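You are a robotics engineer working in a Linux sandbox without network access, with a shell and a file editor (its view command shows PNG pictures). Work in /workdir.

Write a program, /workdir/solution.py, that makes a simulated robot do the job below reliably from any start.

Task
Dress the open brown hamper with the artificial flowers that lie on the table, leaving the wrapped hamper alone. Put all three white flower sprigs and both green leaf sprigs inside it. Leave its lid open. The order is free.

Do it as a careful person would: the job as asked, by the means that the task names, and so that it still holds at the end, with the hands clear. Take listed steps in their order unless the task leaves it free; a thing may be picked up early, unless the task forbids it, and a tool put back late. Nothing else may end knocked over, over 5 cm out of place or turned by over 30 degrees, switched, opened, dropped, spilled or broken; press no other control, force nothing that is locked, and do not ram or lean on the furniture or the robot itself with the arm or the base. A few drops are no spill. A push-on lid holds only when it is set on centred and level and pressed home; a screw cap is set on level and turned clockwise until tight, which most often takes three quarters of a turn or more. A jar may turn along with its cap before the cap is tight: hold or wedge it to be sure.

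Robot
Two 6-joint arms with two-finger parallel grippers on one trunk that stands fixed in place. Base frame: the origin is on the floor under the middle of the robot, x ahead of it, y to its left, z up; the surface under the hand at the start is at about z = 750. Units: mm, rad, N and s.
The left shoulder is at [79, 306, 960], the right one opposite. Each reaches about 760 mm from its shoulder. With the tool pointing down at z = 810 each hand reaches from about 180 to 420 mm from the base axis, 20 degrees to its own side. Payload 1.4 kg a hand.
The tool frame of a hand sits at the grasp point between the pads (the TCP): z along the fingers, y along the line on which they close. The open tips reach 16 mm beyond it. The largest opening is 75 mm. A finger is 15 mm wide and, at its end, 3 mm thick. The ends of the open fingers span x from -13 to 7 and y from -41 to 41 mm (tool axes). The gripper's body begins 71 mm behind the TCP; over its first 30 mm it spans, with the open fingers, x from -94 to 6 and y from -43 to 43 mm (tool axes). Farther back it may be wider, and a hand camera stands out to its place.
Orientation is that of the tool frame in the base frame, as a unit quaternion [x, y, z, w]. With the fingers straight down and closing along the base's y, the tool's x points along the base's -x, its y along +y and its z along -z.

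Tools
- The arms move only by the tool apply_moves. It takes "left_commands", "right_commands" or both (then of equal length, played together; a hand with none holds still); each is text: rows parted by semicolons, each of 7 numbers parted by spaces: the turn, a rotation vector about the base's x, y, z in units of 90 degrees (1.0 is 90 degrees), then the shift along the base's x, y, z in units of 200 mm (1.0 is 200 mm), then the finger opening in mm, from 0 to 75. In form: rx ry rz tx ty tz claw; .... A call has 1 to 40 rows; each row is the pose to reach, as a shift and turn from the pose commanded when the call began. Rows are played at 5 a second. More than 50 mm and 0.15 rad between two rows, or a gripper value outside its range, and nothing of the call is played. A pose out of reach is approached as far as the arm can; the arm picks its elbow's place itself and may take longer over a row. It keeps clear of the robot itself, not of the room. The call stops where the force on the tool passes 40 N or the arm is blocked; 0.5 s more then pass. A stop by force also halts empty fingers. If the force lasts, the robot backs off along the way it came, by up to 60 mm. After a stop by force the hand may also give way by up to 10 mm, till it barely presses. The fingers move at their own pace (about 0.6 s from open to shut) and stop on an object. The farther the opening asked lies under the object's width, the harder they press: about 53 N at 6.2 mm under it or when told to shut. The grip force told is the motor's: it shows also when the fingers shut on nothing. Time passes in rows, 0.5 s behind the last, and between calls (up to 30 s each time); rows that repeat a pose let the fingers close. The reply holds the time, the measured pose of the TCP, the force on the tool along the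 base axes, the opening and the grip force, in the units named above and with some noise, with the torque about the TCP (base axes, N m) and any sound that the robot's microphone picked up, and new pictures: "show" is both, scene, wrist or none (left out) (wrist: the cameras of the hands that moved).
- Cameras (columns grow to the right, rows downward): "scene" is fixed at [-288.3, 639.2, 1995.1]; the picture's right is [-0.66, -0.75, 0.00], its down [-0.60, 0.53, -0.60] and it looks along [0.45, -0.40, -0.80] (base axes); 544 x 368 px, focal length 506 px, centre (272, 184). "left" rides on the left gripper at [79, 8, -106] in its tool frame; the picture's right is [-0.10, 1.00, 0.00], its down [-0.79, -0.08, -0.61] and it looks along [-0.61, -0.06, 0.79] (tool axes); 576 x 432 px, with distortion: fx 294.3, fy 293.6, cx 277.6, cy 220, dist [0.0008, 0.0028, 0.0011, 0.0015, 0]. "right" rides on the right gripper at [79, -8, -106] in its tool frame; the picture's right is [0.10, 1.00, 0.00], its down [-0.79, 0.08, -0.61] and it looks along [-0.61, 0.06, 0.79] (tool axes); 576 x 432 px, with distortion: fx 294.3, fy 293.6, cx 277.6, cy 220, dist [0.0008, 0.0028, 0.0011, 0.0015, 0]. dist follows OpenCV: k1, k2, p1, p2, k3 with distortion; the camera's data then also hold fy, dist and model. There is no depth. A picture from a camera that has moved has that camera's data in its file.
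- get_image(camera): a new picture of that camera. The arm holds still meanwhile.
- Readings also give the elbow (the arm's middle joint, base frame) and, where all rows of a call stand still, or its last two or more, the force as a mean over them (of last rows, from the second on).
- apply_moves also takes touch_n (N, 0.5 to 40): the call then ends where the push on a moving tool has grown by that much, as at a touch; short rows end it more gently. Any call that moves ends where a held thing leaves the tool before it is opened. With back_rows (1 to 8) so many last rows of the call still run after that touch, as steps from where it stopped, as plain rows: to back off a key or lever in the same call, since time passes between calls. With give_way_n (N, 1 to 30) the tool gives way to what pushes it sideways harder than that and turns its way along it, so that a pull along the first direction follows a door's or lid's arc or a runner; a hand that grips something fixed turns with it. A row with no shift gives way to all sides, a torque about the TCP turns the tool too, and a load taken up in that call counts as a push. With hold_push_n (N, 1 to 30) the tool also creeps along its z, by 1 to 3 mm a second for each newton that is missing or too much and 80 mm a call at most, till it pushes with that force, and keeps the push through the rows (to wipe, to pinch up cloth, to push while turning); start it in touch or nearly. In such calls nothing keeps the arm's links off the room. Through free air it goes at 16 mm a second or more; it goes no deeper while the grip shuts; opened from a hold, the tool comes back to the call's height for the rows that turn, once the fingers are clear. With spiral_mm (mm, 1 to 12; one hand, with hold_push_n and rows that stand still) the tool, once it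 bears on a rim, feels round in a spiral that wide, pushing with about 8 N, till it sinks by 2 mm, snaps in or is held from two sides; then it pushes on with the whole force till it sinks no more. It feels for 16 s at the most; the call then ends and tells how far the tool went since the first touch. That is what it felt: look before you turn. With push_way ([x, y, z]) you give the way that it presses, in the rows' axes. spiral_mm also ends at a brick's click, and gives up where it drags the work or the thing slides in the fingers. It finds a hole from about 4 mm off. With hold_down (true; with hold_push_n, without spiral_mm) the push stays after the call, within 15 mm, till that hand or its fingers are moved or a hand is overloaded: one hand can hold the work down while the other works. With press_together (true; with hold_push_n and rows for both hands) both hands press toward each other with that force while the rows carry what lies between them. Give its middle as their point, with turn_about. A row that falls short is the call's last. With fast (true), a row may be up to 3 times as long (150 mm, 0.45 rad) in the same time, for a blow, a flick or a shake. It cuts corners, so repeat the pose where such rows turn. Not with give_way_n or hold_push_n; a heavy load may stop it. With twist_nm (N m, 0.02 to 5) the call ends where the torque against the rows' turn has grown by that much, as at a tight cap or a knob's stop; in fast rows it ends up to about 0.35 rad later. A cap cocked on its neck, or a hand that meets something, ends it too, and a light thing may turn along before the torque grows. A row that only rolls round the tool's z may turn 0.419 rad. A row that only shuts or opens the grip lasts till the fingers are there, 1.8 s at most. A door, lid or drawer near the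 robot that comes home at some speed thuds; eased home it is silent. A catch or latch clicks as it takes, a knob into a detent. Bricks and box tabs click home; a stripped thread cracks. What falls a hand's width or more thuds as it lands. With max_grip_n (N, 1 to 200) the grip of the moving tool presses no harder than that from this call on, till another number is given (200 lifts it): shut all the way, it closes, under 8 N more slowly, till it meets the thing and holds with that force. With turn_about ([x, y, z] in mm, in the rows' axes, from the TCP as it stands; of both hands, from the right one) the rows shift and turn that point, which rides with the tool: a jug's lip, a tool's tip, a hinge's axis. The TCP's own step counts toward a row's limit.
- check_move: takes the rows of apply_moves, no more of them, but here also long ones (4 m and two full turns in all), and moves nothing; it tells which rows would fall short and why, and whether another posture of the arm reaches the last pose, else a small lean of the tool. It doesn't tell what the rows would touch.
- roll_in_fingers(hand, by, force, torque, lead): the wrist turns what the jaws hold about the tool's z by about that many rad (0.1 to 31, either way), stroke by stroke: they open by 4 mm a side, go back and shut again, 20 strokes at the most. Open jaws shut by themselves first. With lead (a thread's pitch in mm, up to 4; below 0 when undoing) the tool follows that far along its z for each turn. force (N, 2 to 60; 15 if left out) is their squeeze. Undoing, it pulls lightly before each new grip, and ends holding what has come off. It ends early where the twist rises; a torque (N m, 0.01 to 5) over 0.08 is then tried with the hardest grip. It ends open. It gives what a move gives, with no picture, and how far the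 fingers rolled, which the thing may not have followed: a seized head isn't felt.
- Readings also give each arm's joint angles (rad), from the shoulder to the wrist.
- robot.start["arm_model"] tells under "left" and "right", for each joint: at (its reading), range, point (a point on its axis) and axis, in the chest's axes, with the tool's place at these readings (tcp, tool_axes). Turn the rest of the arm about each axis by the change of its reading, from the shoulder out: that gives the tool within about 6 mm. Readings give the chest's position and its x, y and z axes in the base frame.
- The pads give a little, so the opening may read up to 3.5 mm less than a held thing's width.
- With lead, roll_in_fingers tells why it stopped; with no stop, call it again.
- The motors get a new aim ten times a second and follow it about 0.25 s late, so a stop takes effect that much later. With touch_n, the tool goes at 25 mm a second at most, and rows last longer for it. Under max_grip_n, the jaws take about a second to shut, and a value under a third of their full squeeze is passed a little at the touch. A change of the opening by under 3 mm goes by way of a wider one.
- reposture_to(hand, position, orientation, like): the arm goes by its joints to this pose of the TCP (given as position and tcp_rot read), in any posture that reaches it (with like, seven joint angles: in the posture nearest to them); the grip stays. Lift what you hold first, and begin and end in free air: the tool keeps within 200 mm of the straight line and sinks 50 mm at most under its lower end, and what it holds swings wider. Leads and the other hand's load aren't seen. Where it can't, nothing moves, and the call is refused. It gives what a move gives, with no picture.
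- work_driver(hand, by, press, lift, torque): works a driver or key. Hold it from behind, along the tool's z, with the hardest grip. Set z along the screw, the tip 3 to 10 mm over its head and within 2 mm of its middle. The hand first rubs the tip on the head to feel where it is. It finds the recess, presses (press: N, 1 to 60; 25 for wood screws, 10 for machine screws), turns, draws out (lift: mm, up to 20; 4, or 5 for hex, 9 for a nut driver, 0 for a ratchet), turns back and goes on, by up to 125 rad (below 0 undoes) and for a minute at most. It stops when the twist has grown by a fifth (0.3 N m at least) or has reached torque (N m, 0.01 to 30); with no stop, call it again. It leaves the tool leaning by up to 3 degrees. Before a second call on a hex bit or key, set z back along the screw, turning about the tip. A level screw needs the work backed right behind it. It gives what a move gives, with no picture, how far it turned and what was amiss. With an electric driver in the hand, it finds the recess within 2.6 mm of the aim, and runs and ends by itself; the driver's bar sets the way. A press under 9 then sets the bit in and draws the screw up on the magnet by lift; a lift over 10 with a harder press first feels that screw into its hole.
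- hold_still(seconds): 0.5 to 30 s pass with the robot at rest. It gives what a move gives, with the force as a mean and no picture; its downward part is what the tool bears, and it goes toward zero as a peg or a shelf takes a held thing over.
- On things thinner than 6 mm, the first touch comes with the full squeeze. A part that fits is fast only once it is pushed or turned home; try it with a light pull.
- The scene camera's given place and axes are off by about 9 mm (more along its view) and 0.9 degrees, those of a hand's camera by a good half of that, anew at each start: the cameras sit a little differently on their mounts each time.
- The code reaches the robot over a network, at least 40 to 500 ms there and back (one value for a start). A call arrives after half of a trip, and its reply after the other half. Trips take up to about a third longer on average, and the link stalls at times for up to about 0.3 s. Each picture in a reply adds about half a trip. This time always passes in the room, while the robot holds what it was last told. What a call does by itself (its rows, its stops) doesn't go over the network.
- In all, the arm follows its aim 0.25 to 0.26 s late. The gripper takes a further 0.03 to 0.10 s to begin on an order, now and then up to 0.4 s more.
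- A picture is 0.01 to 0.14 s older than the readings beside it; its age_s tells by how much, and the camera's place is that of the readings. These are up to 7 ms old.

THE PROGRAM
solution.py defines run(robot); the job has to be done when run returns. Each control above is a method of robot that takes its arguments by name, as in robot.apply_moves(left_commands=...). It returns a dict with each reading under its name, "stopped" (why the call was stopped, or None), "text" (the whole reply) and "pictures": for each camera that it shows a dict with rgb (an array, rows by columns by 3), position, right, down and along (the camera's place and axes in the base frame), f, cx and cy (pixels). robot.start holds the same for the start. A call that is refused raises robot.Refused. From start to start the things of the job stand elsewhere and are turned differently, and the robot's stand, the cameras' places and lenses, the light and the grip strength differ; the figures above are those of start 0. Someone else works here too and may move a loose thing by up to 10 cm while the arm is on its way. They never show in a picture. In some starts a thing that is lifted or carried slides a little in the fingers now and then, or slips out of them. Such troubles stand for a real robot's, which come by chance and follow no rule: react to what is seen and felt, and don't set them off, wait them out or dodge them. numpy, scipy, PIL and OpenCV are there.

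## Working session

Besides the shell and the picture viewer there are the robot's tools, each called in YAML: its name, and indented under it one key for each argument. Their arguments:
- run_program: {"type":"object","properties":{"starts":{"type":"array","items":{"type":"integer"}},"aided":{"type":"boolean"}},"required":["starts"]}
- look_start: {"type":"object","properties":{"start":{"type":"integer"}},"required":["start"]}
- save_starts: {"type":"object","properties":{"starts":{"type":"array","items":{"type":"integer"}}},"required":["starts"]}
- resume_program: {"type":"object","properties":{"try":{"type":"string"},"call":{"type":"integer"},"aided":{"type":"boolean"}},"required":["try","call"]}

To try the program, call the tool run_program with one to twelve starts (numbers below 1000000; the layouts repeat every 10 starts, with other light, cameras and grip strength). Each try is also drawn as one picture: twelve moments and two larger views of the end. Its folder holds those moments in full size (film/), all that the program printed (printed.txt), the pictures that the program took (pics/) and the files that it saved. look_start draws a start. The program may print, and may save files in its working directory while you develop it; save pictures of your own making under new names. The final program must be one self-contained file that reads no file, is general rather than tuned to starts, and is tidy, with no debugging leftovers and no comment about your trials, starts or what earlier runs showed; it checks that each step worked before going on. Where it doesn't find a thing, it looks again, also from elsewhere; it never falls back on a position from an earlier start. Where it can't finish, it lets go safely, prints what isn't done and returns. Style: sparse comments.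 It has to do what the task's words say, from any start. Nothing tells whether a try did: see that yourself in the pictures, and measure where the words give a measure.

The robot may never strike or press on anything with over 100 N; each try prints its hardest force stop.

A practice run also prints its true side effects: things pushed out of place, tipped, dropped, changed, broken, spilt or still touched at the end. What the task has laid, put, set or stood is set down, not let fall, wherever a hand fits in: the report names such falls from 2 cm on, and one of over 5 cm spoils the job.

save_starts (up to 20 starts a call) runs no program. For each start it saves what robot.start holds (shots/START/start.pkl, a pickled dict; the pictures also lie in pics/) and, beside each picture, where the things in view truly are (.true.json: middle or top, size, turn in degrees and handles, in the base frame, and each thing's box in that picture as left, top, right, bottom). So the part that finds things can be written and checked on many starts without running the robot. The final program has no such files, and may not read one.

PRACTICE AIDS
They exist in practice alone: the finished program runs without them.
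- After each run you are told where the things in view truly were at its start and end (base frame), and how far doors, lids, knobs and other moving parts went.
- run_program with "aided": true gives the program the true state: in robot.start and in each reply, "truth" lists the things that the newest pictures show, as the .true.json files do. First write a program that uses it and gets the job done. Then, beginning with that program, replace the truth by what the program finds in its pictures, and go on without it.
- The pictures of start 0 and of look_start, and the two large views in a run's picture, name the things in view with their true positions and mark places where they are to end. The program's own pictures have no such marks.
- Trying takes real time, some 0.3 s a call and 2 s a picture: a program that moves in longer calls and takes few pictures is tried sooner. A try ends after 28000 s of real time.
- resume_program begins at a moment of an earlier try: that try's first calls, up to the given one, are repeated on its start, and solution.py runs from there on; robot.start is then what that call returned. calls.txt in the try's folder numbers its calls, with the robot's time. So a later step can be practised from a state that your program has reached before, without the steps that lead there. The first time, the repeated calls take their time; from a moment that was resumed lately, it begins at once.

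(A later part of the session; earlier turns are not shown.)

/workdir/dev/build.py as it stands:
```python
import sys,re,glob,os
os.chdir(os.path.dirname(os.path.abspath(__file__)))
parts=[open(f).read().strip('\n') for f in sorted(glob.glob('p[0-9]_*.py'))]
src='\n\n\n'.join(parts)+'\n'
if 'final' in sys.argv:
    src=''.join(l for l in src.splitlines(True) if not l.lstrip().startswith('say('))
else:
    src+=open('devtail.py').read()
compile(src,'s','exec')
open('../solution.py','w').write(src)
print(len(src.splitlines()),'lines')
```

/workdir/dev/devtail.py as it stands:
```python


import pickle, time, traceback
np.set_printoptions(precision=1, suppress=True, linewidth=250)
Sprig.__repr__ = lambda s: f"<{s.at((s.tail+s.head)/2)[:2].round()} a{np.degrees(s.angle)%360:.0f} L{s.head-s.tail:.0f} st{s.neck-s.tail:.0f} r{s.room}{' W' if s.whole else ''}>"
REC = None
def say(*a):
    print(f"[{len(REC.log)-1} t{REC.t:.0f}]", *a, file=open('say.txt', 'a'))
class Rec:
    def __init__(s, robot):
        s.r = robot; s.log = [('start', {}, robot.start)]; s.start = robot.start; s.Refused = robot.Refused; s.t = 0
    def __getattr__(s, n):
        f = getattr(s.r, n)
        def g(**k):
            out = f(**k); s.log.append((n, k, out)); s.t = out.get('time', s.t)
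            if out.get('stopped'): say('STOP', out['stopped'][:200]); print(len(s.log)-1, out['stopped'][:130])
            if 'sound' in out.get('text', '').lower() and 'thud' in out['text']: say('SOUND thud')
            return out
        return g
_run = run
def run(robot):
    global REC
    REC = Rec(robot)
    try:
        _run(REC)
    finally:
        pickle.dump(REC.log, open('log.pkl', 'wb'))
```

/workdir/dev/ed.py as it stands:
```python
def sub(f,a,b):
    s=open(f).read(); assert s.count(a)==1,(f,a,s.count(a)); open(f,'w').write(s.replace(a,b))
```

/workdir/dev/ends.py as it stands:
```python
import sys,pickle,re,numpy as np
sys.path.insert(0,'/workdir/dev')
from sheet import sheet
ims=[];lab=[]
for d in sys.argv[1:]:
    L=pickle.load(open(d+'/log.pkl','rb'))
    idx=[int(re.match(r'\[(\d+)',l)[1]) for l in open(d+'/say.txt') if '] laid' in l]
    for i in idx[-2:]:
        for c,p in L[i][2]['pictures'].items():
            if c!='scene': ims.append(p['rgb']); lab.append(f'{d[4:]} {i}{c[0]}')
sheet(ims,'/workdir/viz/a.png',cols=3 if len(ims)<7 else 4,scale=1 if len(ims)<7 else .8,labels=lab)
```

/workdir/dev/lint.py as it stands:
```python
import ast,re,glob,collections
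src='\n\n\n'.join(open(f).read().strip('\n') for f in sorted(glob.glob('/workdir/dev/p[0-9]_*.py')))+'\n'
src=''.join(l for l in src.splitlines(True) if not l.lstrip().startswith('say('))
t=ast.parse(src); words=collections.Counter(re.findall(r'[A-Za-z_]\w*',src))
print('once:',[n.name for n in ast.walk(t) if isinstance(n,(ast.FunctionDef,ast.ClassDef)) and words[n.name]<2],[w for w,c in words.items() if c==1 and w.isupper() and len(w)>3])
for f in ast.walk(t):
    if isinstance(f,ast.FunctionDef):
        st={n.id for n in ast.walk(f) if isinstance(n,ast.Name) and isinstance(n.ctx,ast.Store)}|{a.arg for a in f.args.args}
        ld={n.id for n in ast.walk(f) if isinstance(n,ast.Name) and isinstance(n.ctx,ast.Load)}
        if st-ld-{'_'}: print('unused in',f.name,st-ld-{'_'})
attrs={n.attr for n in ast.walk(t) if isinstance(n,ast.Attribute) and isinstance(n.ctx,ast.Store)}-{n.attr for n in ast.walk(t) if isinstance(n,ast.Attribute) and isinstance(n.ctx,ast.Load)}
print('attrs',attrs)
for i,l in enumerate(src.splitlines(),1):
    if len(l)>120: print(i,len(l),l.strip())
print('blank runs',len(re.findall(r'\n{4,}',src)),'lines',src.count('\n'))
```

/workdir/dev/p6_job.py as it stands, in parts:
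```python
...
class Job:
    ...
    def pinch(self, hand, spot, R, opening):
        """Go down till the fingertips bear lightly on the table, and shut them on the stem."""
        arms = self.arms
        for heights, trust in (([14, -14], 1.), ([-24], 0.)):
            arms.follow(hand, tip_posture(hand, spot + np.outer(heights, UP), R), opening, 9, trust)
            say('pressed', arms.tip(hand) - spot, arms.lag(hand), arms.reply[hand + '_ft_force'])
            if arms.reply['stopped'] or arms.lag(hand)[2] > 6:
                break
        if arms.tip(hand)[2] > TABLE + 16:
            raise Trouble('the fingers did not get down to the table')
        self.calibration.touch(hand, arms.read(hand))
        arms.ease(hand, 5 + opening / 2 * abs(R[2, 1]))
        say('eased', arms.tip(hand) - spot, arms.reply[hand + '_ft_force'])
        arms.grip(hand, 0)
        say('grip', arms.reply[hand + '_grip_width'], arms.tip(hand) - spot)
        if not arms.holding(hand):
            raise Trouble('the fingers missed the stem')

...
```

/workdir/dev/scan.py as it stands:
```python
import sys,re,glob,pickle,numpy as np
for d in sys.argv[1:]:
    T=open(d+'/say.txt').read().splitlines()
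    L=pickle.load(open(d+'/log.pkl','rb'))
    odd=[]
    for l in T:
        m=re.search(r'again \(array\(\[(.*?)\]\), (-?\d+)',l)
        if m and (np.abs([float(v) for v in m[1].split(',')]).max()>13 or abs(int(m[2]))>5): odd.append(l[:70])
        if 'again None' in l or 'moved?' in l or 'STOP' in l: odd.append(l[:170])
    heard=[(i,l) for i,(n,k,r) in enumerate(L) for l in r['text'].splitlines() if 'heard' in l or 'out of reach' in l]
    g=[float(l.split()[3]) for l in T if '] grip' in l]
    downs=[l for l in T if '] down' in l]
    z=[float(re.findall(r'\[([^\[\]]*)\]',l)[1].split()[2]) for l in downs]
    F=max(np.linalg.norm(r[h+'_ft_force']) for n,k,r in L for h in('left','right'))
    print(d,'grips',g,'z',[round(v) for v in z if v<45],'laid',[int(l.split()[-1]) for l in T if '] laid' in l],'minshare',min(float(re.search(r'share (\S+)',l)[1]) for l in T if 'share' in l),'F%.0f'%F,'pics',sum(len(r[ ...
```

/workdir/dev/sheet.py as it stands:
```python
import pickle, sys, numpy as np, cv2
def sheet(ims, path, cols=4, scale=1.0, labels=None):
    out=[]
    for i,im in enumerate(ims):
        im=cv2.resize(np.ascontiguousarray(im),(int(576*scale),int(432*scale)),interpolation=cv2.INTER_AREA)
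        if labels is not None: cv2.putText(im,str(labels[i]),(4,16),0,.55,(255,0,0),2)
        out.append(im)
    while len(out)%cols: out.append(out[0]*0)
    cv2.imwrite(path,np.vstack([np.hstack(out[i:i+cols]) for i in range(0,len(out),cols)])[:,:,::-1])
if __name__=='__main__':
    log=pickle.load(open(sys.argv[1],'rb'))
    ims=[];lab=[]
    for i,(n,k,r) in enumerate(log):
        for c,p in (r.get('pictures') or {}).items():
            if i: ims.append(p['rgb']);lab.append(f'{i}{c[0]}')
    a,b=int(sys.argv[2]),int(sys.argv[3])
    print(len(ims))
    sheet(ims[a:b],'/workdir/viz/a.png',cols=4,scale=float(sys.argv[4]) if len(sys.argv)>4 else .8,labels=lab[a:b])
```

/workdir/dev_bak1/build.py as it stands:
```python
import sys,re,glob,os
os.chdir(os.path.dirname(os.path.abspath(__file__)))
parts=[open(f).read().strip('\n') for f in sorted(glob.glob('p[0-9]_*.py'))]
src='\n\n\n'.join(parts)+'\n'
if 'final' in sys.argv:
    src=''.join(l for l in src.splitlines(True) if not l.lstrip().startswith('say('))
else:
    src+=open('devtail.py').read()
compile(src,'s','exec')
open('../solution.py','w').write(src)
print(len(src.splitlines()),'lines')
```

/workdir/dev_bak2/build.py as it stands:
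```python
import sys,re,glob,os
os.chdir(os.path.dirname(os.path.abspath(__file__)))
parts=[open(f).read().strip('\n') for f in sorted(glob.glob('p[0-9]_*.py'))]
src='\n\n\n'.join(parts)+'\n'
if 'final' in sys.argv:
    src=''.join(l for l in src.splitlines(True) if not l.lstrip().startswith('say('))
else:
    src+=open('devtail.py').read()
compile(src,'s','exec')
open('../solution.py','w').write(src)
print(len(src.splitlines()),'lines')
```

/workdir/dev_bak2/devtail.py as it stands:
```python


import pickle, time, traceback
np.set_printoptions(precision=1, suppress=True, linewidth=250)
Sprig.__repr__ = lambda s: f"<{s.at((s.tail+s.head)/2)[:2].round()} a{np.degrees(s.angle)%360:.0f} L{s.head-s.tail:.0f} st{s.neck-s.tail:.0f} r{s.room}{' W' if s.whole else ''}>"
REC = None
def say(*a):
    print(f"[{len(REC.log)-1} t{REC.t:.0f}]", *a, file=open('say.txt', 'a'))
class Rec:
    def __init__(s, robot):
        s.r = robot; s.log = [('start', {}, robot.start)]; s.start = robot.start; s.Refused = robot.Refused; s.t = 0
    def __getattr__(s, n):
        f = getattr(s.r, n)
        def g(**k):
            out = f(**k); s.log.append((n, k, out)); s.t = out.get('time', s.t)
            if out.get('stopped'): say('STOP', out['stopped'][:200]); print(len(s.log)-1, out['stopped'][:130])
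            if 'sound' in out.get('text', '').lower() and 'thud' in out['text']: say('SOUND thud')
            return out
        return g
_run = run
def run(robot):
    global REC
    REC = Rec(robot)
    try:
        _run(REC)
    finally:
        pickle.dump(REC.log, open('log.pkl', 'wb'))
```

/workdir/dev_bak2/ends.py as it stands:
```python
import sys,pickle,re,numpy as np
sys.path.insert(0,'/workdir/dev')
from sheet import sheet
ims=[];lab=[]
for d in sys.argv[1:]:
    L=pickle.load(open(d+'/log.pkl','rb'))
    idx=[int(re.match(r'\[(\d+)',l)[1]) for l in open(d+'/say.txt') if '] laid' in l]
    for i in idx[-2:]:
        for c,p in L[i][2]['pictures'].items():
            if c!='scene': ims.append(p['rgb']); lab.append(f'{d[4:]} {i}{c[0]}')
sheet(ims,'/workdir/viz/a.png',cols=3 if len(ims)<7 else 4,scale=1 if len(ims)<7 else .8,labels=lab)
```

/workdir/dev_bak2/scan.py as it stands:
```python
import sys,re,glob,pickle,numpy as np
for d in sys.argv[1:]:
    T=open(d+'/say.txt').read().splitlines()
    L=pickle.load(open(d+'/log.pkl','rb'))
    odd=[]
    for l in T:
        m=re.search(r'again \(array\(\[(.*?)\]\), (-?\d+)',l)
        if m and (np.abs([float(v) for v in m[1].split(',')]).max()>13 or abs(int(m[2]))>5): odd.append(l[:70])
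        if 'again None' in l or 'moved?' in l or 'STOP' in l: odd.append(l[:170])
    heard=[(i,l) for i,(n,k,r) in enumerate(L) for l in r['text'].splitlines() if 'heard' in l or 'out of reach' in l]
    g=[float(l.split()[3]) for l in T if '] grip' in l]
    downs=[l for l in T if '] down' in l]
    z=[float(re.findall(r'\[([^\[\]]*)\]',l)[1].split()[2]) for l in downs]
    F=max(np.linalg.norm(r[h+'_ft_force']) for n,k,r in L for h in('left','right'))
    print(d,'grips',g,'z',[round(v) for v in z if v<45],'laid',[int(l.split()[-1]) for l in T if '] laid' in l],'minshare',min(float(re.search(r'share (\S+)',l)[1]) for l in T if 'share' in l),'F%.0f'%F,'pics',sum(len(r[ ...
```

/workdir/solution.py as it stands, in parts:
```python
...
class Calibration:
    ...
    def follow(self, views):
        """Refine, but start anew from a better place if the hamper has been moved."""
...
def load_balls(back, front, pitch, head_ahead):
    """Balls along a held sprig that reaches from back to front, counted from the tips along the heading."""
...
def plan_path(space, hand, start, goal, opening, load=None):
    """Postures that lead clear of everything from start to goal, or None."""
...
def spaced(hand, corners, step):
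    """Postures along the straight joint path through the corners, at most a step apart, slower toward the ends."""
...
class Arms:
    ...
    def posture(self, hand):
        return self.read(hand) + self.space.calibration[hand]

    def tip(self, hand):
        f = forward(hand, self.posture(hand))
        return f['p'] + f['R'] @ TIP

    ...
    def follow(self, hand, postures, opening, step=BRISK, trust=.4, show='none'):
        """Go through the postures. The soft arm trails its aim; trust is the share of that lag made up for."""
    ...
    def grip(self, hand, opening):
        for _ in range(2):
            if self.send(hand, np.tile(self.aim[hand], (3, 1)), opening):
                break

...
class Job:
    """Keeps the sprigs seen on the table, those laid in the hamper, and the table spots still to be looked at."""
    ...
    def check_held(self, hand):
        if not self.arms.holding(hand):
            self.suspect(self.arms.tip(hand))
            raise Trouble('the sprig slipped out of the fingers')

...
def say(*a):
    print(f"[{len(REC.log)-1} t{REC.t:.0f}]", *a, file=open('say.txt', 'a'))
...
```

```bash
cd /workdir/dev; python3 - <<'E'
from ed import sub
sub('p6_job.py','UP), R), opening, 9, trust)','UP), R), opening, 6, trust)')
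E
python3 build.py; tail -5 ../solution.py
```

```text
1431 lines
    REC = Rec(robot)
    try:
        _run(REC)
    finally:
        pickle.dump(REC.log, open('log.pkl', 'wb'))
```

run_program:
  starts: [52,61,64,67,70,78]

```text
start 52: the program ran to its end; ended at 295 s after 84 calls; force stops 0; side effects: none; picture: runs/014_start52/film.png
truly, at the start (base frame, mm): white flower sprig middle [428.0, 400.0, 757.0], turned 48.0 degrees; brown hamper middle [400.0, 134.0, 812.0], turned -177.0 degrees; white flower sprig middle [450.0, 352.0, 755.0], turned -90.0 degrees; white flower sprig middle [390.0, -252.0, 757.0], turned -3.0 degrees; leaf sprig middle [406.0, -150.0, 755.0], turned -90.0 degrees; leaf sprig middle [469.0, -289.0, 756.0], turned 4.0 degrees; brown hamper lid middle [534.0, 141.0, 971.0], turned to 110.0 degrees (shut 0.0, open 110.0); tea tin lid middle [545.0, -470.0, 857.0], turned -90.0 degrees; tea tin middle [545.0, -470.0, 806.0], turned -90.0 degrees; lemon tart box middle [653.0, -254.0, 887.0], turned 5.0 degrees; tape dispenser middle [645.0, 325.0, 895.0], turned -90.0 degrees; lid middle [545.0, -555.0, 849.0], turned -90.0 degrees; orange marmalade jar middle [545.0, -555.0, 801.0], turned -90.0 degrees; glue stick middle [650.0, 390.0, 1009.0], turned -90.0 degrees; small brocade gift tub middle [734.0, -316.0, 908.0], turned 8.0 degrees; shrink film middle [726.0, -211.0, 903.0]
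truly, at the end (base frame, mm): white flower sprig middle [406.0, 133.0, 767.0], turned -25.0 degrees; brown hamper middle [400.0, 134.0, 812.0], turned -177.0 degrees; white flower sprig middle [390.0, 96.0, 772.0], turned 55.0 degrees; white flower sprig middle [430.0, 148.0, 764.0], turned 6.0 degrees; leaf sprig middle [398.0, 163.0, 765.0], turned 157.0 degrees; leaf sprig middle [445.0, 147.0, 774.0], turned 175.0 degrees; tea tin lid middle [545.0, -470.0, 857.0], turned -90.0 degrees; lid middle [545.0, -555.0, 849.0], turned -90.0 degrees; tea tin middle [545.0, -470.0, 806.0], turned -90.0 degrees; orange marmalade jar middle [545.0, -555.0, 801.0], turned -90.0 degrees; lid middle [545.0, -640.0, 842.0], turned -90.0 degrees
truly, parts that move: brown hamper lid turns from 0 (shut) to 110 (open) degrees: 110 at the start, 110 to 110 on the way, 110 at the end; packed hamper lid turns from 0 (shut) to 110 (open) degrees: 109.5 at the start, 109.5 to 109.5 on the way, 109.5 at the end
Done: the sprigs are in the hamper

start 61: the program ran to its end; ended at 303 s after 82 calls; force stops 0; side effects: none; picture: runs/014_start61/film.png
truly, at the start (base frame, mm): white flower sprig middle [428.0, 400.0, 757.0], turned 48.0 degrees; brown hamper middle [398.0, 138.0, 812.0], turned -153.0 degrees; white flower sprig middle [450.0, 352.0, 755.0], turned -90.0 degrees; white flower sprig middle [390.0, -252.0, 757.0], turned -3.0 degrees; leaf sprig middle [406.0, -150.0, 755.0], turned -90.0 degrees; leaf sprig middle [469.0, -289.0, 756.0], turned 4.0 degrees; tea tin lid middle [545.0, -470.0, 857.0], turned -90.0 degrees; tea tin middle [545.0, -470.0, 806.0], turned -90.0 degrees; large brocade gift tub middle [654.0, -308.0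, 900.0], turned 7.0 degrees; lemon tart box middle [653.0, -254.0, 887.0], turned 5.0 degrees; sponge middle [570.0, 560.0, 766.0]; prayer mat case middle [655.0, -161.0, 954.0], turned 21.0 degrees; lid middle [545.0, -555.0, 849.0], turned -90.0 degrees; orange marmalade jar middle [545.0, -555.0, 801.0], turned -90.0 degrees; small brocade gift tub middle [734.0, -316.0, 908.0], turned 8.0 degrees; shrink film middle [726.0, -211.0, 903.0]
truly, at the end (base frame, mm): white flower sprig middle [397.0, 109.0, 764.0], turned 67.0 degrees; brown hamper middle [398.0, 138.0, 812.0], turned -153.0 degrees; white flower sprig middle [389.0, 104.0, 763.0], turned -125.0 degrees; white flower sprig middle [408.0, 134.0, 764.0], turned -148.0 degrees; leaf sprig middle [425.0, 189.0, 762.0], turned 9.0 degrees; leaf sprig middle [412.0, 150.0, 764.0], turned 7.0 degrees; tea tin lid middle [545.0, -470.0, 857.0], turned -90.0 degrees; lid middle [545.0, -555.0, 849.0], turned -90.0 degrees; tea tin middle [545.0, -470.0, 806.0], turned -90.0 degrees; orange marmalade jar middle [545.0, -555.0, 801.0], turned -90.0 degrees; lid middle [545.0, -640.0, 842.0], turned -90.0 degrees; brown hamper lid middle [518.0, 198.0, 971.0], turned to 110.0 degrees (shut 0.0, open 110.0)
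truly, parts that move: packed hamper lid turns from 0 (shut) to 110 (open) degrees: 109.5 at the start, 109.5 to 109.5 on the way, 109.5 at the end; brown hamper lid turns from 0 (shut) to 110 (open) degrees: 110 at the start, 110 to 110 on the way, 110 at the end
Done: the sprigs are in the hamper

start 64: the program ran to its end; ended at 314 s after 82 calls; force stops 0; side effects: none; picture: runs/014_start64/film.png
truly, at the start (base frame, mm): white flower sprig middle [478.0, 350.0, 757.0], turned 48.0 degrees; brown hamper middle [422.0, -1.0, 812.0], turned -27.0 degrees; white flower sprig middle [500.0, 302.0, 755.0], turned -90.0 degrees; white flower sprig middle [440.0, -302.0, 757.0], turned -3.0 degrees; leaf sprig middle [456.0, -200.0, 755.0], turned -90.0 degrees; leaf sprig middle [519.0, -339.0, 756.0], turned 4.0 degrees; brown hamper lid middle [303.0, 60.0, 971.0], turned to 110.0 degrees (shut 0.0, open 110.0); tape dispenser middle [695.0, 275.0, 895.0], turned -90.0 degrees; tea tin lid middle [595.0, -520.0, 857.0], turned -90.0 degrees; lemon tart box middle [703.0, -304.0, 887.0], turned 5.0 degrees; tea tin middle [595.0, -520.0, 806.0], turned -90.0 degrees; large brocade gift tub middle [704.0, -358.0, 900.0], turned 7.0 degrees; prayer mat case middle [705.0, -211.0, 954.0], turned 21.0 degrees; sponge middle [620.0, 510.0, 766.0]; glue stick middle [700.0, 340.0, 1009.0], turned -90.0 degrees; orange marmalade jar middle [595.0, -605.0, 801.0], turned -90.0 degrees
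truly, at the end (base frame, mm): white flower sprig middle [400.0, -6.0, 766.0], turned 156.0 degrees; brown hamper middle [422.0, -1.0, 812.0], turned -27.0 degrees; white flower sprig middle [470.0, -1.0, 764.0], turned -28.0 degrees; white flower sprig middle [400.0, 6.0, 764.0], turned -56.0 degrees; leaf sprig middle [452.0, 24.0, 770.0], turned -53.0 degrees; leaf sprig middle [440.0, 1.0, 763.0], turned -178.0 degrees; brown hamper lid middle [303.0, 60.0, 971.0], turned to 110.0 degrees (shut 0.0, open 110.0)
truly, parts that move: brown hamper lid turns from 0 (shut) to 110 (open) degrees: 110 at the start, 110 to 110 on the way, 110 at the end; packed hamper lid turns from 0 (shut) to 110 (open) degrees: 109.5 at the start, 109.5 to 109.5 on the way, 109.5 at the end; spray bottle trigger turns from 0 (shut) to 20 (open) degrees: -0 at the start, -0 to -0 on the way, -0 at the end
Done: the sprigs are in the hamper

start 67: the program ran to its end; ended at 362 s after 85 calls; force stops 0; side effects: none; picture: runs/014_start67/film.png
truly, at the start (base frame, mm): white flower sprig middle [478.0, 350.0, 757.0], turned 48.0 degrees; brown hamper middle [445.0, 81.0, 812.0], turned -122.0 degrees; white flower sprig middle [500.0, 302.0, 755.0], turned -90.0 degrees; white flower sprig middle [440.0, -302.0, 757.0], turned -3.0 degrees; leaf sprig middle [456.0, -200.0, 755.0], turned -90.0 degrees; leaf sprig middle [519.0, -339.0, 756.0], turned 4.0 degrees; brown hamper lid middle [516.0, 194.0, 971.0], turned to 110.0 degrees (shut 0.0, open 110.0); sponge middle [620.0, 510.0, 766.0]; tea tin lid middle [595.0, -520.0, 857.0], turned -90.0 degrees; tea tin middle [595.0, -520.0, 806.0], turned -90.0 degrees; lemon tart box middle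 [703.0, -304.0, 887.0], turned 5.0 degrees; large brocade gift tub middle [704.0, -358.0, 900.0], turned 7.0 degrees; prayer mat case middle [705.0, -211.0, 954.0], turned 21.0 degrees; tape dispenser middle [695.0, 275.0, 895.0], turned -90.0 degrees; glue stick middle [700.0, 340.0, 1009.0], turned -90.0 degrees; orange marmalade jar middle [595.0, -605.0, 801.0], turned -90.0 degrees
truly, at the end (base frame, mm): white flower sprig middle [457.0, 71.0, 764.0], turned 84.0 degrees; brown hamper middle [445.0, 81.0, 812.0], turned -122.0 degrees; white flower sprig middle [459.0, 33.0, 770.0], turned -148.0 degrees; white flower sprig middle [438.0, 58.0, 764.0], turned 69.0 degrees; leaf sprig middle [441.0, 118.0, 768.0], turned 38.0 degrees; leaf sprig middle [460.0, 108.0, 763.0], turned 84.0 degrees; tea tin lid middle [595.0, -520.0, 857.0], turned -90.0 degrees; brown hamper lid middle [516.0, 194.0, 971.0], turned to 110.0 degrees (shut 0.0, open 110.0); tea tin middle [595.0, -520.0, 806.0], turned -90.0 degrees
truly, parts that move: brown hamper lid turns from 0 (shut) to 110 (open) degrees: 110 at the start, 110 to 110 on the way, 110 at the end; packed hamper lid turns from 0 (shut) to 110 (open) degrees: 109.5 at the start, 109.5 to 109.5 on the way, 109.5 at the end; spray bottle trigger turns from 0 (shut) to 20 (open) degrees: -0 at the start, -0 to -0 on the way, -0 at the end
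Done: the sprigs are in the hamper

start 70: the program ran to its end; ended at 318 s after 88 calls; force stops 0; side effects: none; picture: runs/014_start70/film.png
truly, at the start (base frame, mm): white flower sprig middle [378.0, 400.0, 757.0], turned 48.0 degrees; brown hamper middle [304.0, 102.0, 812.0], turned -169.0 degrees; white flower sprig middle [400.0, 352.0, 755.0], turned -90.0 degrees; white flower sprig middle [340.0, -252.0, 757.0], turned -3.0 degrees; leaf sprig middle [356.0, -150.0, 755.0], turned -90.0 degrees; leaf sprig middle [419.0, -289.0, 756.0], turned 4.0 degrees; tea tin lid middle [495.0, -470.0, 857.0], turned -90.0 degrees; large brocade gift tub middle [604.0, -308.0, 900.0], turned 7.0 degrees; lemon tart box middle [603.0, -254.0, 887.0], turned 5.0 degrees; tea tin middle [495.0, -470.0, 806.0], turned -90.0 degrees; tape dispenser middle [595.0, 325.0, 895.0], turned -90.0 degrees; sponge middle [520.0, 560.0, 766.0]; prayer mat case middle [605.0, -161.0, 954.0], turned 21.0 degrees; glue stick middle [600.0, 390.0, 1009.0], turned -90.0 degrees; lid middle [495.0, -555.0, 849.0], turned -90.0 degrees; small brocade gift tub middle [684.0, -316.0, 908.0], turned 8.0 degrees
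truly, at the end (base frame, mm): brown hamper middle [304.0, 102.0, 812.0], turned -169.0 degrees; white flower sprig middle [294.0, 63.0, 762.0], turned -145.0 degrees; white flower sprig middle [316.0, 107.0, 764.0], turned 22.0 degrees; leaf sprig middle [320.0, 94.0, 773.0], turned -154.0 degrees; tea tin lid middle [495.0, -470.0, 857.0], turned -90.0 degrees; lid middle [495.0, -555.0, 849.0], turned -90.0 degrees; tea tin middle [495.0, -470.0, 806.0], turned -90.0 degrees; orange marmalade jar middle [495.0, -555.0, 801.0], turned -90.0 degrees; lid middle [495.0, -640.0, 842.0], turned -90.0 degrees; honey jar middle [495.0, -640.0, 798.0], turned -90.0 degrees; sponge middle [520.0, 560.0, 766.0]; brown hamper lid middle [436.0, 127.0, 971.0], turned to 110.0 degrees (shut 0.0, open 110.0); glue stick middle [600.0, 390.0, 1009.0], turned -90.0 degrees; large brocade gift tub middle [604.0, -308.0, 900.0], turned 7.0 degrees
truly, parts that move: brown hamper lid turns from 0 (shut) to 110 (open) degrees: 110 at the start, 110 to 110 on the way, 110 at the end; spray bottle trigger turns from 0 (shut) to 20 (open) degrees: -0 at the start, -0 to -0 on the way, -0 at the end; packed hamper lid turns from 0 (shut) to 110 (open) degrees: 109.5 at the start, 109.5 to 109.5 on the way, 109.5 at the end
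Done: the sprigs are in the hamper

start 78: the program ran to its end; ended at 318 s after 89 calls; force stops 0; side effects: none; picture: runs/014_start78/film.png
truly, at the start (base frame, mm): white flower sprig middle [428.0, 400.0, 757.0], turned 48.0 degrees; brown hamper middle [391.0, 136.0, 812.0], turned -161.0 degrees; white flower sprig middle [450.0, 352.0, 755.0], turned -90.0 degrees; white flower sprig middle [390.0, -252.0, 757.0], turned -3.0 degrees; leaf sprig middle [406.0, -150.0, 755.0], turned -90.0 degrees; leaf sprig middle [469.0, -289.0, 756.0], turned 4.0 degrees; tea tin lid middle [545.0, -470.0, 857.0], turned -90.0 degrees; tea tin middle [545.0, -470.0, 806.0], turned -90.0 degrees; large brocade gift tub middle [654.0, -308.0, 900.0], turned 7.0 degrees; lemon tart box middle [653.0, -254.0, 887.0], turned 5.0 degrees; sponge middle [570.0, 560.0, 766.0]; prayer mat case middle [655.0, -161.0, 954.0], turned 21.0 degrees; lid middle [545.0, -555.0, 849.0], turned -90.0 degrees; orange marmalade jar middle [545.0, -555.0, 801.0], turned -90.0 degrees; small brocade gift tub middle [734.0, -316.0, 908.0], turned 8.0 degrees; shrink film middle [726.0, -211.0, 903.0]
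truly, at the end (base frame, mm): white flower sprig middle [374.0, 110.0, 764.0], turned 50.0 degrees; brown hamper middle [391.0, 136.0, 812.0], turned -161.0 degrees; white flower sprig middle [360.0, 103.0, 767.0], turned -166.0 degrees; white flower sprig middle [408.0, 139.0, 764.0], turned -148.0 degrees; leaf sprig middle [426.0, 137.0, 762.0], turned -140.0 degrees; leaf sprig middle [389.0, 146.0, 763.0], turned -141.0 degrees; tea tin lid middle [545.0, -470.0, 857.0], turned -90.0 degrees; lid middle [545.0, -555.0, 849.0], turned -90.0 degrees; tea tin middle [545.0, -470.0, 806.0], turned -90.0 degrees; orange marmalade jar middle [545.0, -555.0, 801.0], turned -90.0 degrees; lid middle [545.0, -640.0, 842.0], turned -90.0 degrees; brown hamper lid middle [518.0, 180.0, 971.0], turned to 110.0 degrees (shut 0.0, open 110.0)
truly, parts that move: brown hamper lid turns from 0 (shut) to 110 (open) degrees: 110 at the start, 110 to 110 on the way, 110 at the end; packed hamper lid turns from 0 (shut) to 110 (open) degrees: 109.5 at the start, 109.5 to 109.5 on the way, 109.5 at the end
Done: the sprigs are in the hamper
```

```bash
cd /workdir/runs; export OMP_NUM_THREADS=1; python3 ../dev/scan.py 014_* | cut -c1-400
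python3 ../dev/ends.py 014_start70; ls 014_start70 014_start70/pics | head -30; grep -h "heard" -B0 01[234]_*/calls.txt | head -5 | cut -c1-200
```

```text
014_start52 grips [2.8, 2.8, 2.5, 2.5, 2.5] z [7, 8, 13, 16, 14] laid [131, 167, 131, 108, 128] minshare 0.0 F16 pics 49 ['[68 t242] again (array([  3.2, -13.9,   0. ]), -2)'] []
014_start61 grips [2.8, 2.8, 2.5, 2.8, 2.5] z [4, 2, 3, 4, 8] laid [138, 179, 158, 148, 151] minshare 0.0 F13 pics 49 [] []
014_start64 grips [2.6, 2.6, 2.2, 2.6, 2.6] z [4, 4, 5, 12, 3] laid [121, 120, 136, 171, 172] minshare 0.0 F16 pics 51 [] []
014_start67 grips [2.8, 2.5, 2.5, 2.8, 2.5] z [4, 3, 3, 17, 6] laid [157, 132, 66, 181, 165] minshare 0.0 F18 pics 47 [] []
014_start70 grips [2.7, 2.7, 2.3, 2.3, 2.7] z [2, 4, 3, 2, 10] laid [127, 148, 122, 114, 164] minshare 0.0 F19 pics 55 ['[69 t248] again (array([ 10.7, -15.6,   0. ]), -1)'] []
014_start78 grips [2.5, 2.5, 2.3, 2.5, 2.3] z [8, 25, 7, 6, 6, 4] laid [134, 169, 104, 168, 108] minshare 0.0 F17 pics 51 [] []
014_start70:
calls.txt
film
film.png
log.pkl
pics
printed.txt
say.txt
solution.py

014_start70/pics:
000_left.json
000_left.png
000_right.json
000_right.png
000_scene.json
000_scene.png
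004_left.json
004_left.png
004_scene.json
004_scene.png
005_left.json
005_left.png
005_scene.json
005_scene.png
006_left.json
006_left.png
006_scene.json
006_scene.png
007_left.json
```

View /workdir/viz/a.png

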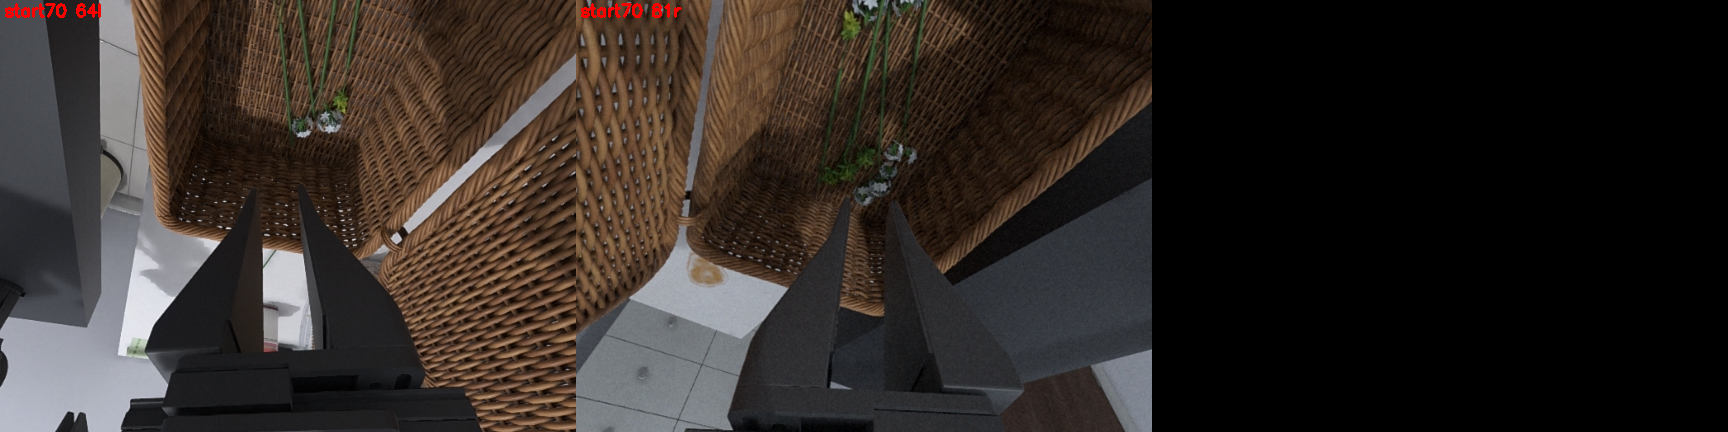

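```bash
cd /workdir/dev; cp ../solution.py /tmp/sol_dev_014.py; python3 build.py; cat > inject.py <<'E'
_carry = Job.carry
def _faulty(self, hand, goal, hold, show='none'):
    n = self.n_carry = getattr(self, 'n_carry', 0) + 1
    if n in (1, 5):
        a = self.arms; start = a.posture(hand)
        if n == 5:
            path = plan_path(self.space, hand, start, goal, 0, load_balls(*hold))
            path = spaced(hand, np.vstack([start, path]), 24)
            a.follow(hand, path[1:max(2, int(len(path) * .3))], 0)
        a.grip(hand, 15); a.grip(hand, 0); say('INJECTED drop', a.tip(hand)); print('test drop at', a.tip(hand))
        return self.check_held(hand)
    _carry(self, hand, goal, hold, show)
Job.carry = _faulty
E
cat inject.py >> ../solution.py
```

```text
1431 lines
```

run_program:
  starts: [81,86,89]

```text
start 81: the program ran to its end; ended at 429 s after 107 calls; force stops 0; side effects: none; picture: runs/015_start81/film.png
truly, at the start (base frame, mm): white flower sprig middle [428.0, 400.0, 757.0], turned 48.0 degrees; brown hamper middle [398.0, 138.0, 812.0], turned -153.0 degrees; white flower sprig middle [450.0, 352.0, 755.0], turned -90.0 degrees; white flower sprig middle [390.0, -252.0, 757.0], turned -3.0 degrees; leaf sprig middle [406.0, -150.0, 755.0], turned -90.0 degrees; leaf sprig middle [469.0, -289.0, 756.0], turned 4.0 degrees; tea tin lid middle [545.0, -470.0, 857.0], turned -90.0 degrees; tea tin middle [545.0, -470.0, 806.0], turned -90.0 degrees; large brocade gift tub middle [654.0, -308.0, 900.0], turned 7.0 degrees; lemon tart box middle [653.0, -254.0, 887.0], turned 5.0 degrees; sponge middle [570.0, 560.0, 766.0]; prayer mat case middle [655.0, -161.0, 954.0], turned 21.0 degrees; lid middle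 [545.0, -555.0, 849.0], turned -90.0 degrees; orange marmalade jar middle [545.0, -555.0, 801.0], turned -90.0 degrees; shrink film middle [726.0, -211.0, 903.0]; florist foam block middle [731.0, -241.0, 839.0], turned -81.0 degrees
truly, at the end (base frame, mm): white flower sprig middle [376.0, 117.0, 764.0], turned 16.0 degrees; brown hamper middle [398.0, 138.0, 812.0], turned -153.0 degrees; white flower sprig middle [457.0, 129.0, 762.0], turned -163.0 degrees; white flower sprig middle [413.0, 152.0, 769.0], turned -180.0 degrees; leaf sprig middle [390.0, 112.0, 775.0], turned -162.0 degrees; leaf sprig middle [387.0, 144.0, 764.0], turned 30.0 degrees; tea tin lid middle [545.0, -470.0, 857.0], turned -90.0 degrees; lid middle [545.0, -555.0, 849.0], turned -90.0 degrees; tea tin middle [545.0, -470.0, 806.0], turned -90.0 degrees; orange marmalade jar middle [545.0, -555.0, 801.0], turned -90.0 degrees; brown hamper lid middle [518.0, 198.0, 971.0], turned to 110.0 degrees (shut 0.0, open 110.0); lid middle [545.0, -640.0, 842.0], turned -90.0 degrees
truly, parts that move: packed hamper lid turns from 0 (shut) to 110 (open) degrees: 109.5 at the start, 109.5 to 109.5 on the way, 109.5 at the end; brown hamper lid turns from 0 (shut) to 110 (open) degrees: 110 at the start, 110 to 110 on the way, 110 at the end
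test drop at [ 380.6 -237.9  828.8]
Step given up: the sprig slipped out of the fingers
test drop at [ 411.  -195.8 1061. ]
Step given up: the sprig slipped out of the fingers
Done: the sprigs are in the hamper

start 86: the program ran to its end; ended at 564 s after 134 calls; force stops 0; side effects: sprig on the floor; picture: runs/015_start86/film.png
truly, at the start (base frame, mm): white flower sprig middle [528.0, 400.0, 757.0], turned 48.0 degrees; brown hamper middle [453.0, 45.0, 812.0], turned -166.0 degrees; white flower sprig middle [550.0, 352.0, 755.0], turned -90.0 degrees; white flower sprig middle [490.0, -252.0, 757.0], turned -3.0 degrees; leaf sprig middle [506.0, -150.0, 755.0], turned -90.0 degrees; leaf sprig middle [569.0, -289.0, 756.0], turned 4.0 degrees; tea tin lid middle [645.0, -470.0, 857.0], turned -90.0 degrees; tea tin middle [645.0, -470.0, 806.0], turned -90.0 degrees; large brocade gift tub middle [754.0, -308.0, 900.0], turned 7.0 degrees; lid middle [645.0, -555.0, 849.0], turned -90.0 degrees; lemon tart box middle [753.0, -254.0, 887.0], turned 5.0 degrees; sponge middle [670.0, 560.0, 766.0]; orange marmalade jar middle [645.0, -555.0, 801.0], turned -90.0 degrees; prayer mat case middle [755.0, -161.0, 954.0], turned 21.0 degrees; brown hamper lid middle [583.0, 78.0, 971.0], turned to 110.0 degrees (shut 0.0, open 110.0); honey jar middle [645.0, -640.0, 798.0], turned -90.0 degrees
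truly, at the end (base frame, mm): brown hamper middle [453.0, 45.0, 812.0], turned -166.0 degrees; white flower sprig middle [486.0, 15.0, 778.0], turned -147.0 degrees; leaf sprig middle [438.0, 52.0, 763.0], turned 36.0 degrees
truly, parts that move: brown hamper lid turns from 0 (shut) to 110 (open) degrees: 110 at the start, 110 to 110 on the way, 110 at the end; packed hamper lid turns from 0 (shut) to 110 (open) degrees: 109.5 at the start, 109.5 to 109.5 on the way, 109.5 at the end; spray bottle trigger turns from 0 (shut) to 20 (open) degrees: -0 at the start, -0 to -0 on the way, -0 at the end
test drop at [ 472.3 -239.   821.1]
Step given up: the sprig slipped out of the fingers
test drop at [439.9 394.7 944.9]
Step given up: the sprig slipped out of the fingers
Not done: only 4 of the 5 sprigs are known to be in the hamper

start 89: the program ran to its end; ended at 554 s after 157 calls; force stops 0; side effects: none; picture: runs/015_start89/film.png
truly, at the start (base frame, mm): white flower sprig middle [478.0, 350.0, 757.0], turned 48.0 degrees; brown hamper middle [423.0, 13.0, 812.0], turned -154.0 degrees; white flower sprig middle [500.0, 302.0, 755.0], turned -90.0 degrees; white flower sprig middle [440.0, -302.0, 757.0], turned -3.0 degrees; leaf sprig middle [456.0, -200.0, 755.0], turned -90.0 degrees; leaf sprig middle [519.0, -339.0, 756.0], turned 4.0 degrees; brown hamper lid middle [544.0, 71.0, 971.0], turned to 110.0 degrees (shut 0.0, open 110.0); tea tin lid middle [595.0, -520.0, 857.0], turned -90.0 degrees; tape dispenser middle [695.0, 275.0, 895.0], turned -90.0 degrees; lemon tart box middle [703.0, -304.0, 887.0], turned 5.0 degrees; tea tin middle [595.0, -520.0, 806.0], turned -90.0 degrees; large brocade gift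 tub middle [704.0, -358.0, 900.0], turned 7.0 degrees; prayer mat case middle [705.0, -211.0, 954.0], turned 21.0 degrees; sponge middle [620.0, 510.0, 766.0]; glue stick middle [700.0, 340.0, 1009.0], turned -90.0 degrees; lid middle [595.0, -605.0, 849.0], turned -90.0 degrees
truly, at the end (base frame, mm): white flower sprig middle [409.0, 20.0, 766.0], turned 30.0 degrees; brown hamper middle [423.0, 13.0, 812.0], turned -154.0 degrees; white flower sprig middle [427.0, -14.0, 767.0], turned -40.0 degrees; white flower sprig middle [539.0, -191.0, 756.0], turned -137.0 degrees; leaf sprig middle [393.0, 21.0, 764.0], turned 113.0 degrees; leaf sprig middle [420.0, 5.0, 763.0], turned -177.0 degrees; tea tin lid middle [595.0, -520.0, 857.0], turned -90.0 degrees
truly, parts that move: brown hamper lid turns from 0 (shut) to 110 (open) degrees: 110 at the start, 110 to 110 on the way, 110 at the end; packed hamper lid turns from 0 (shut) to 110 (open) degrees: 109.5 at the start, 109.5 to 109.5 on the way, 109.5 at the end; spray bottle trigger turns from 0 (shut) to 20 (open) degrees: -0 at the start, -0 to -0 on the way, -0 at the end
test drop at [ 419.5 -298.1  825.5]
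Step given up: the sprig slipped out of the fingers
test drop at [ 450.6 -231.8  895.5]
Step given up: the sprig slipped out of the fingers
Step given up: the fingers did not get down to the table
Step given up: the fingers did not get down to the table
Step given up: the fingers did not get down to the table
Step given up: the fingers did not get down to the table
Step given up: the fingers did not get down to the table
Step given up: the fingers did not get down to the table
Step given up: the fingers did not get down to the table
Step given up: the fingers did not get down to the table
Step given up: the fingers did not get down to the table
Step given up: the fingers did not get down to the table
Not done: only 4 of the 5 sprigs are known to be in the hamper
```

```bash
cd /workdir/runs; export OMP_NUM_THREADS=1
grep -n "INJECTED" 015_*/say.txt | cut -c1-120; sed -n '/INJECTED/,$p' 015_start89/say.txt | grep -v "\] path\|\] hamper\|\] match" | awk '/INJECTED/{n++} n>=2' | head -44 | cut -c1-170
```

```text
015_start81/say.txt:26:[13 t54] INJECTED drop [ 380.6 -237.9  828.8]
015_start81/say.txt:127:[73 t298] INJECTED drop [ 411.  -195.8 1061. ]
015_start86/say.txt:26:[11 t40] INJECTED drop [ 472.3 -239.   821.1]
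015_start86/say.txt:127:[68 t237] INJECTED drop [439.9 394.7 944.9]
015_start89/say.txt:26:[13 t48] INJECTED drop [ 419.5 -298.1  825.5]
015_start89/say.txt:120:[73 t241] INJECTED drop [ 450.6 -231.8  895.5]
[73 t241] INJECTED drop [ 450.6 -231.8  895.5]
[73 t241] look right gain 1.00 cost -20.0
[74 t243] found [<[ 445. -197.] a176 L172 st129 r22 W>, <[ 551. -210.] a314 L164 st110 r22>]
[74 t243] transfer right <[ 445. -197.] a176 L172 st129 r22 W> [70.   1.2  6.2  7.9  0. ] cost 0.6 False 0
[75 t251] again (array([-6.1, -1.5,  0. ]), -1)
[76 t254] again (array([-0.1, -1. ,  0. ]), 0)
[76 t254] low [ 4.9  0.9 32.1] offset 0.5
[77 t256] pressed [0.1 0.5 0.1] [-0.1  0.6 14.1] [-1.1, -0.6, 9.5]
[78 t257] eased [ 0.4 -0.2  0.8] [0.8, 0.2, 4.7]
[79 t258] grip 2.6 [ 1.7  0.1 -0.1]
[80 t261] place [ 21.6 -20.  -13.7   1.3   0.4   4.6   4.4] cost 0.1 crowding 0.07
[81 t267] place [ 21.6 -20.2 -13.7   1.3   0.4   4.6   4.6] cost 0.1 crowding 0.07
[82 t271] down [ 0.5  3.3 64.8] [0.2 3.3 4.9] [0.7, 0.7, 2.3]
[83 t273] down [0.9 3.1 4.2] [0.8 3.  4.3] [0.9, 1.0, 3.2]
[86 t278] laid 139
[86 t278] look right gain 0.84 cost -16.2
[87 t283] found [<[ 533. -203.] a314 L182 st137 r22 W>]
[87 t283] transfer right <[ 533. -203.] a314 L182 st137 r22 W> [71.   0.9 -3.1 12.1  0.7] cost 2.7 False 0
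[89 t293] again (array([0. , 5.5, 0. ]), -1)
[90 t296] again (array([-4.2,  4.3,  0. ]), 0)
[90 t296] low [15.2 -5.2 56.2] offset 0.0
[91 t300] pressed [41.   1.5 41.5] [37.7  1.5 57.4] [-15.6, -3.2, 23.5]
[93 t304] look right gain 0.89 cost -17.5
[94 t309] found [<[ 531. -196.] a314 L178 st137 r22 W>]
[94 t309] transfer right <[ 531. -196.] a314 L178 st137 r22 W> [75.4  0.9 -2.9 12.1  0.2] cost 2.9 False 0
[95 t317] again (array([-2.9,  2.7,  0. ]), -1)
[96 t320] again (array([-3.3,  2.4,  0. ]), 0)
[96 t320] low [16.1 -3.  42.2] offset 0.5
[97 t323] pressed [28.6 -4.6 27.5] [26.5 -4.4 43. ] [-6.8, -2.5, 13.4]
[99 t327] look right gain 0.88 cost -17.2
[100 t331] found [<[ 532. -199.] a313 L189 st138 r22 W>]
[100 t331] transfer right <[ 532. -199.] a313 L189 st138 r22 W> [78.7  0.  -2.7 11.7  0. ] cost 2.8 False 0
[101 t337] again (array([-4.7,  1.1,  0. ]), 0)
[102 t340] again (array([-1.5,  1.3,  0. ]), 1)
[102 t340] low [14.7  1.4 44.8] offset 0.5
[103 t343] pressed [27.3 -5.5 23.3] [25.3 -5.4 38.9] [-11.5, -1.7, 11.8]
[105 t347] look right gain 0.89 cost -17.0
[107 t356] found [<[ 528. -203.] a314 L185 st136 r22>]
[107 t356] look left gain 0.78 cost -14.7
[111 t378] found [<[ 523. -202.] a312 L173 st125 r22 W>]
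[111 t378] transfer right <[ 523. -202.] a312 L173 st125 r22 W> [86.4  1.  -2.4  8.4  0.4] cost 2.1 False 0
[115 t398] again (array([11. , -0.5,  0. ]), 1)
[116 t401] again (array([-0.3, -0.3,  0. ]), 0)
[116 t401] low [10.5  1.9 49.1] offset 0.5
```

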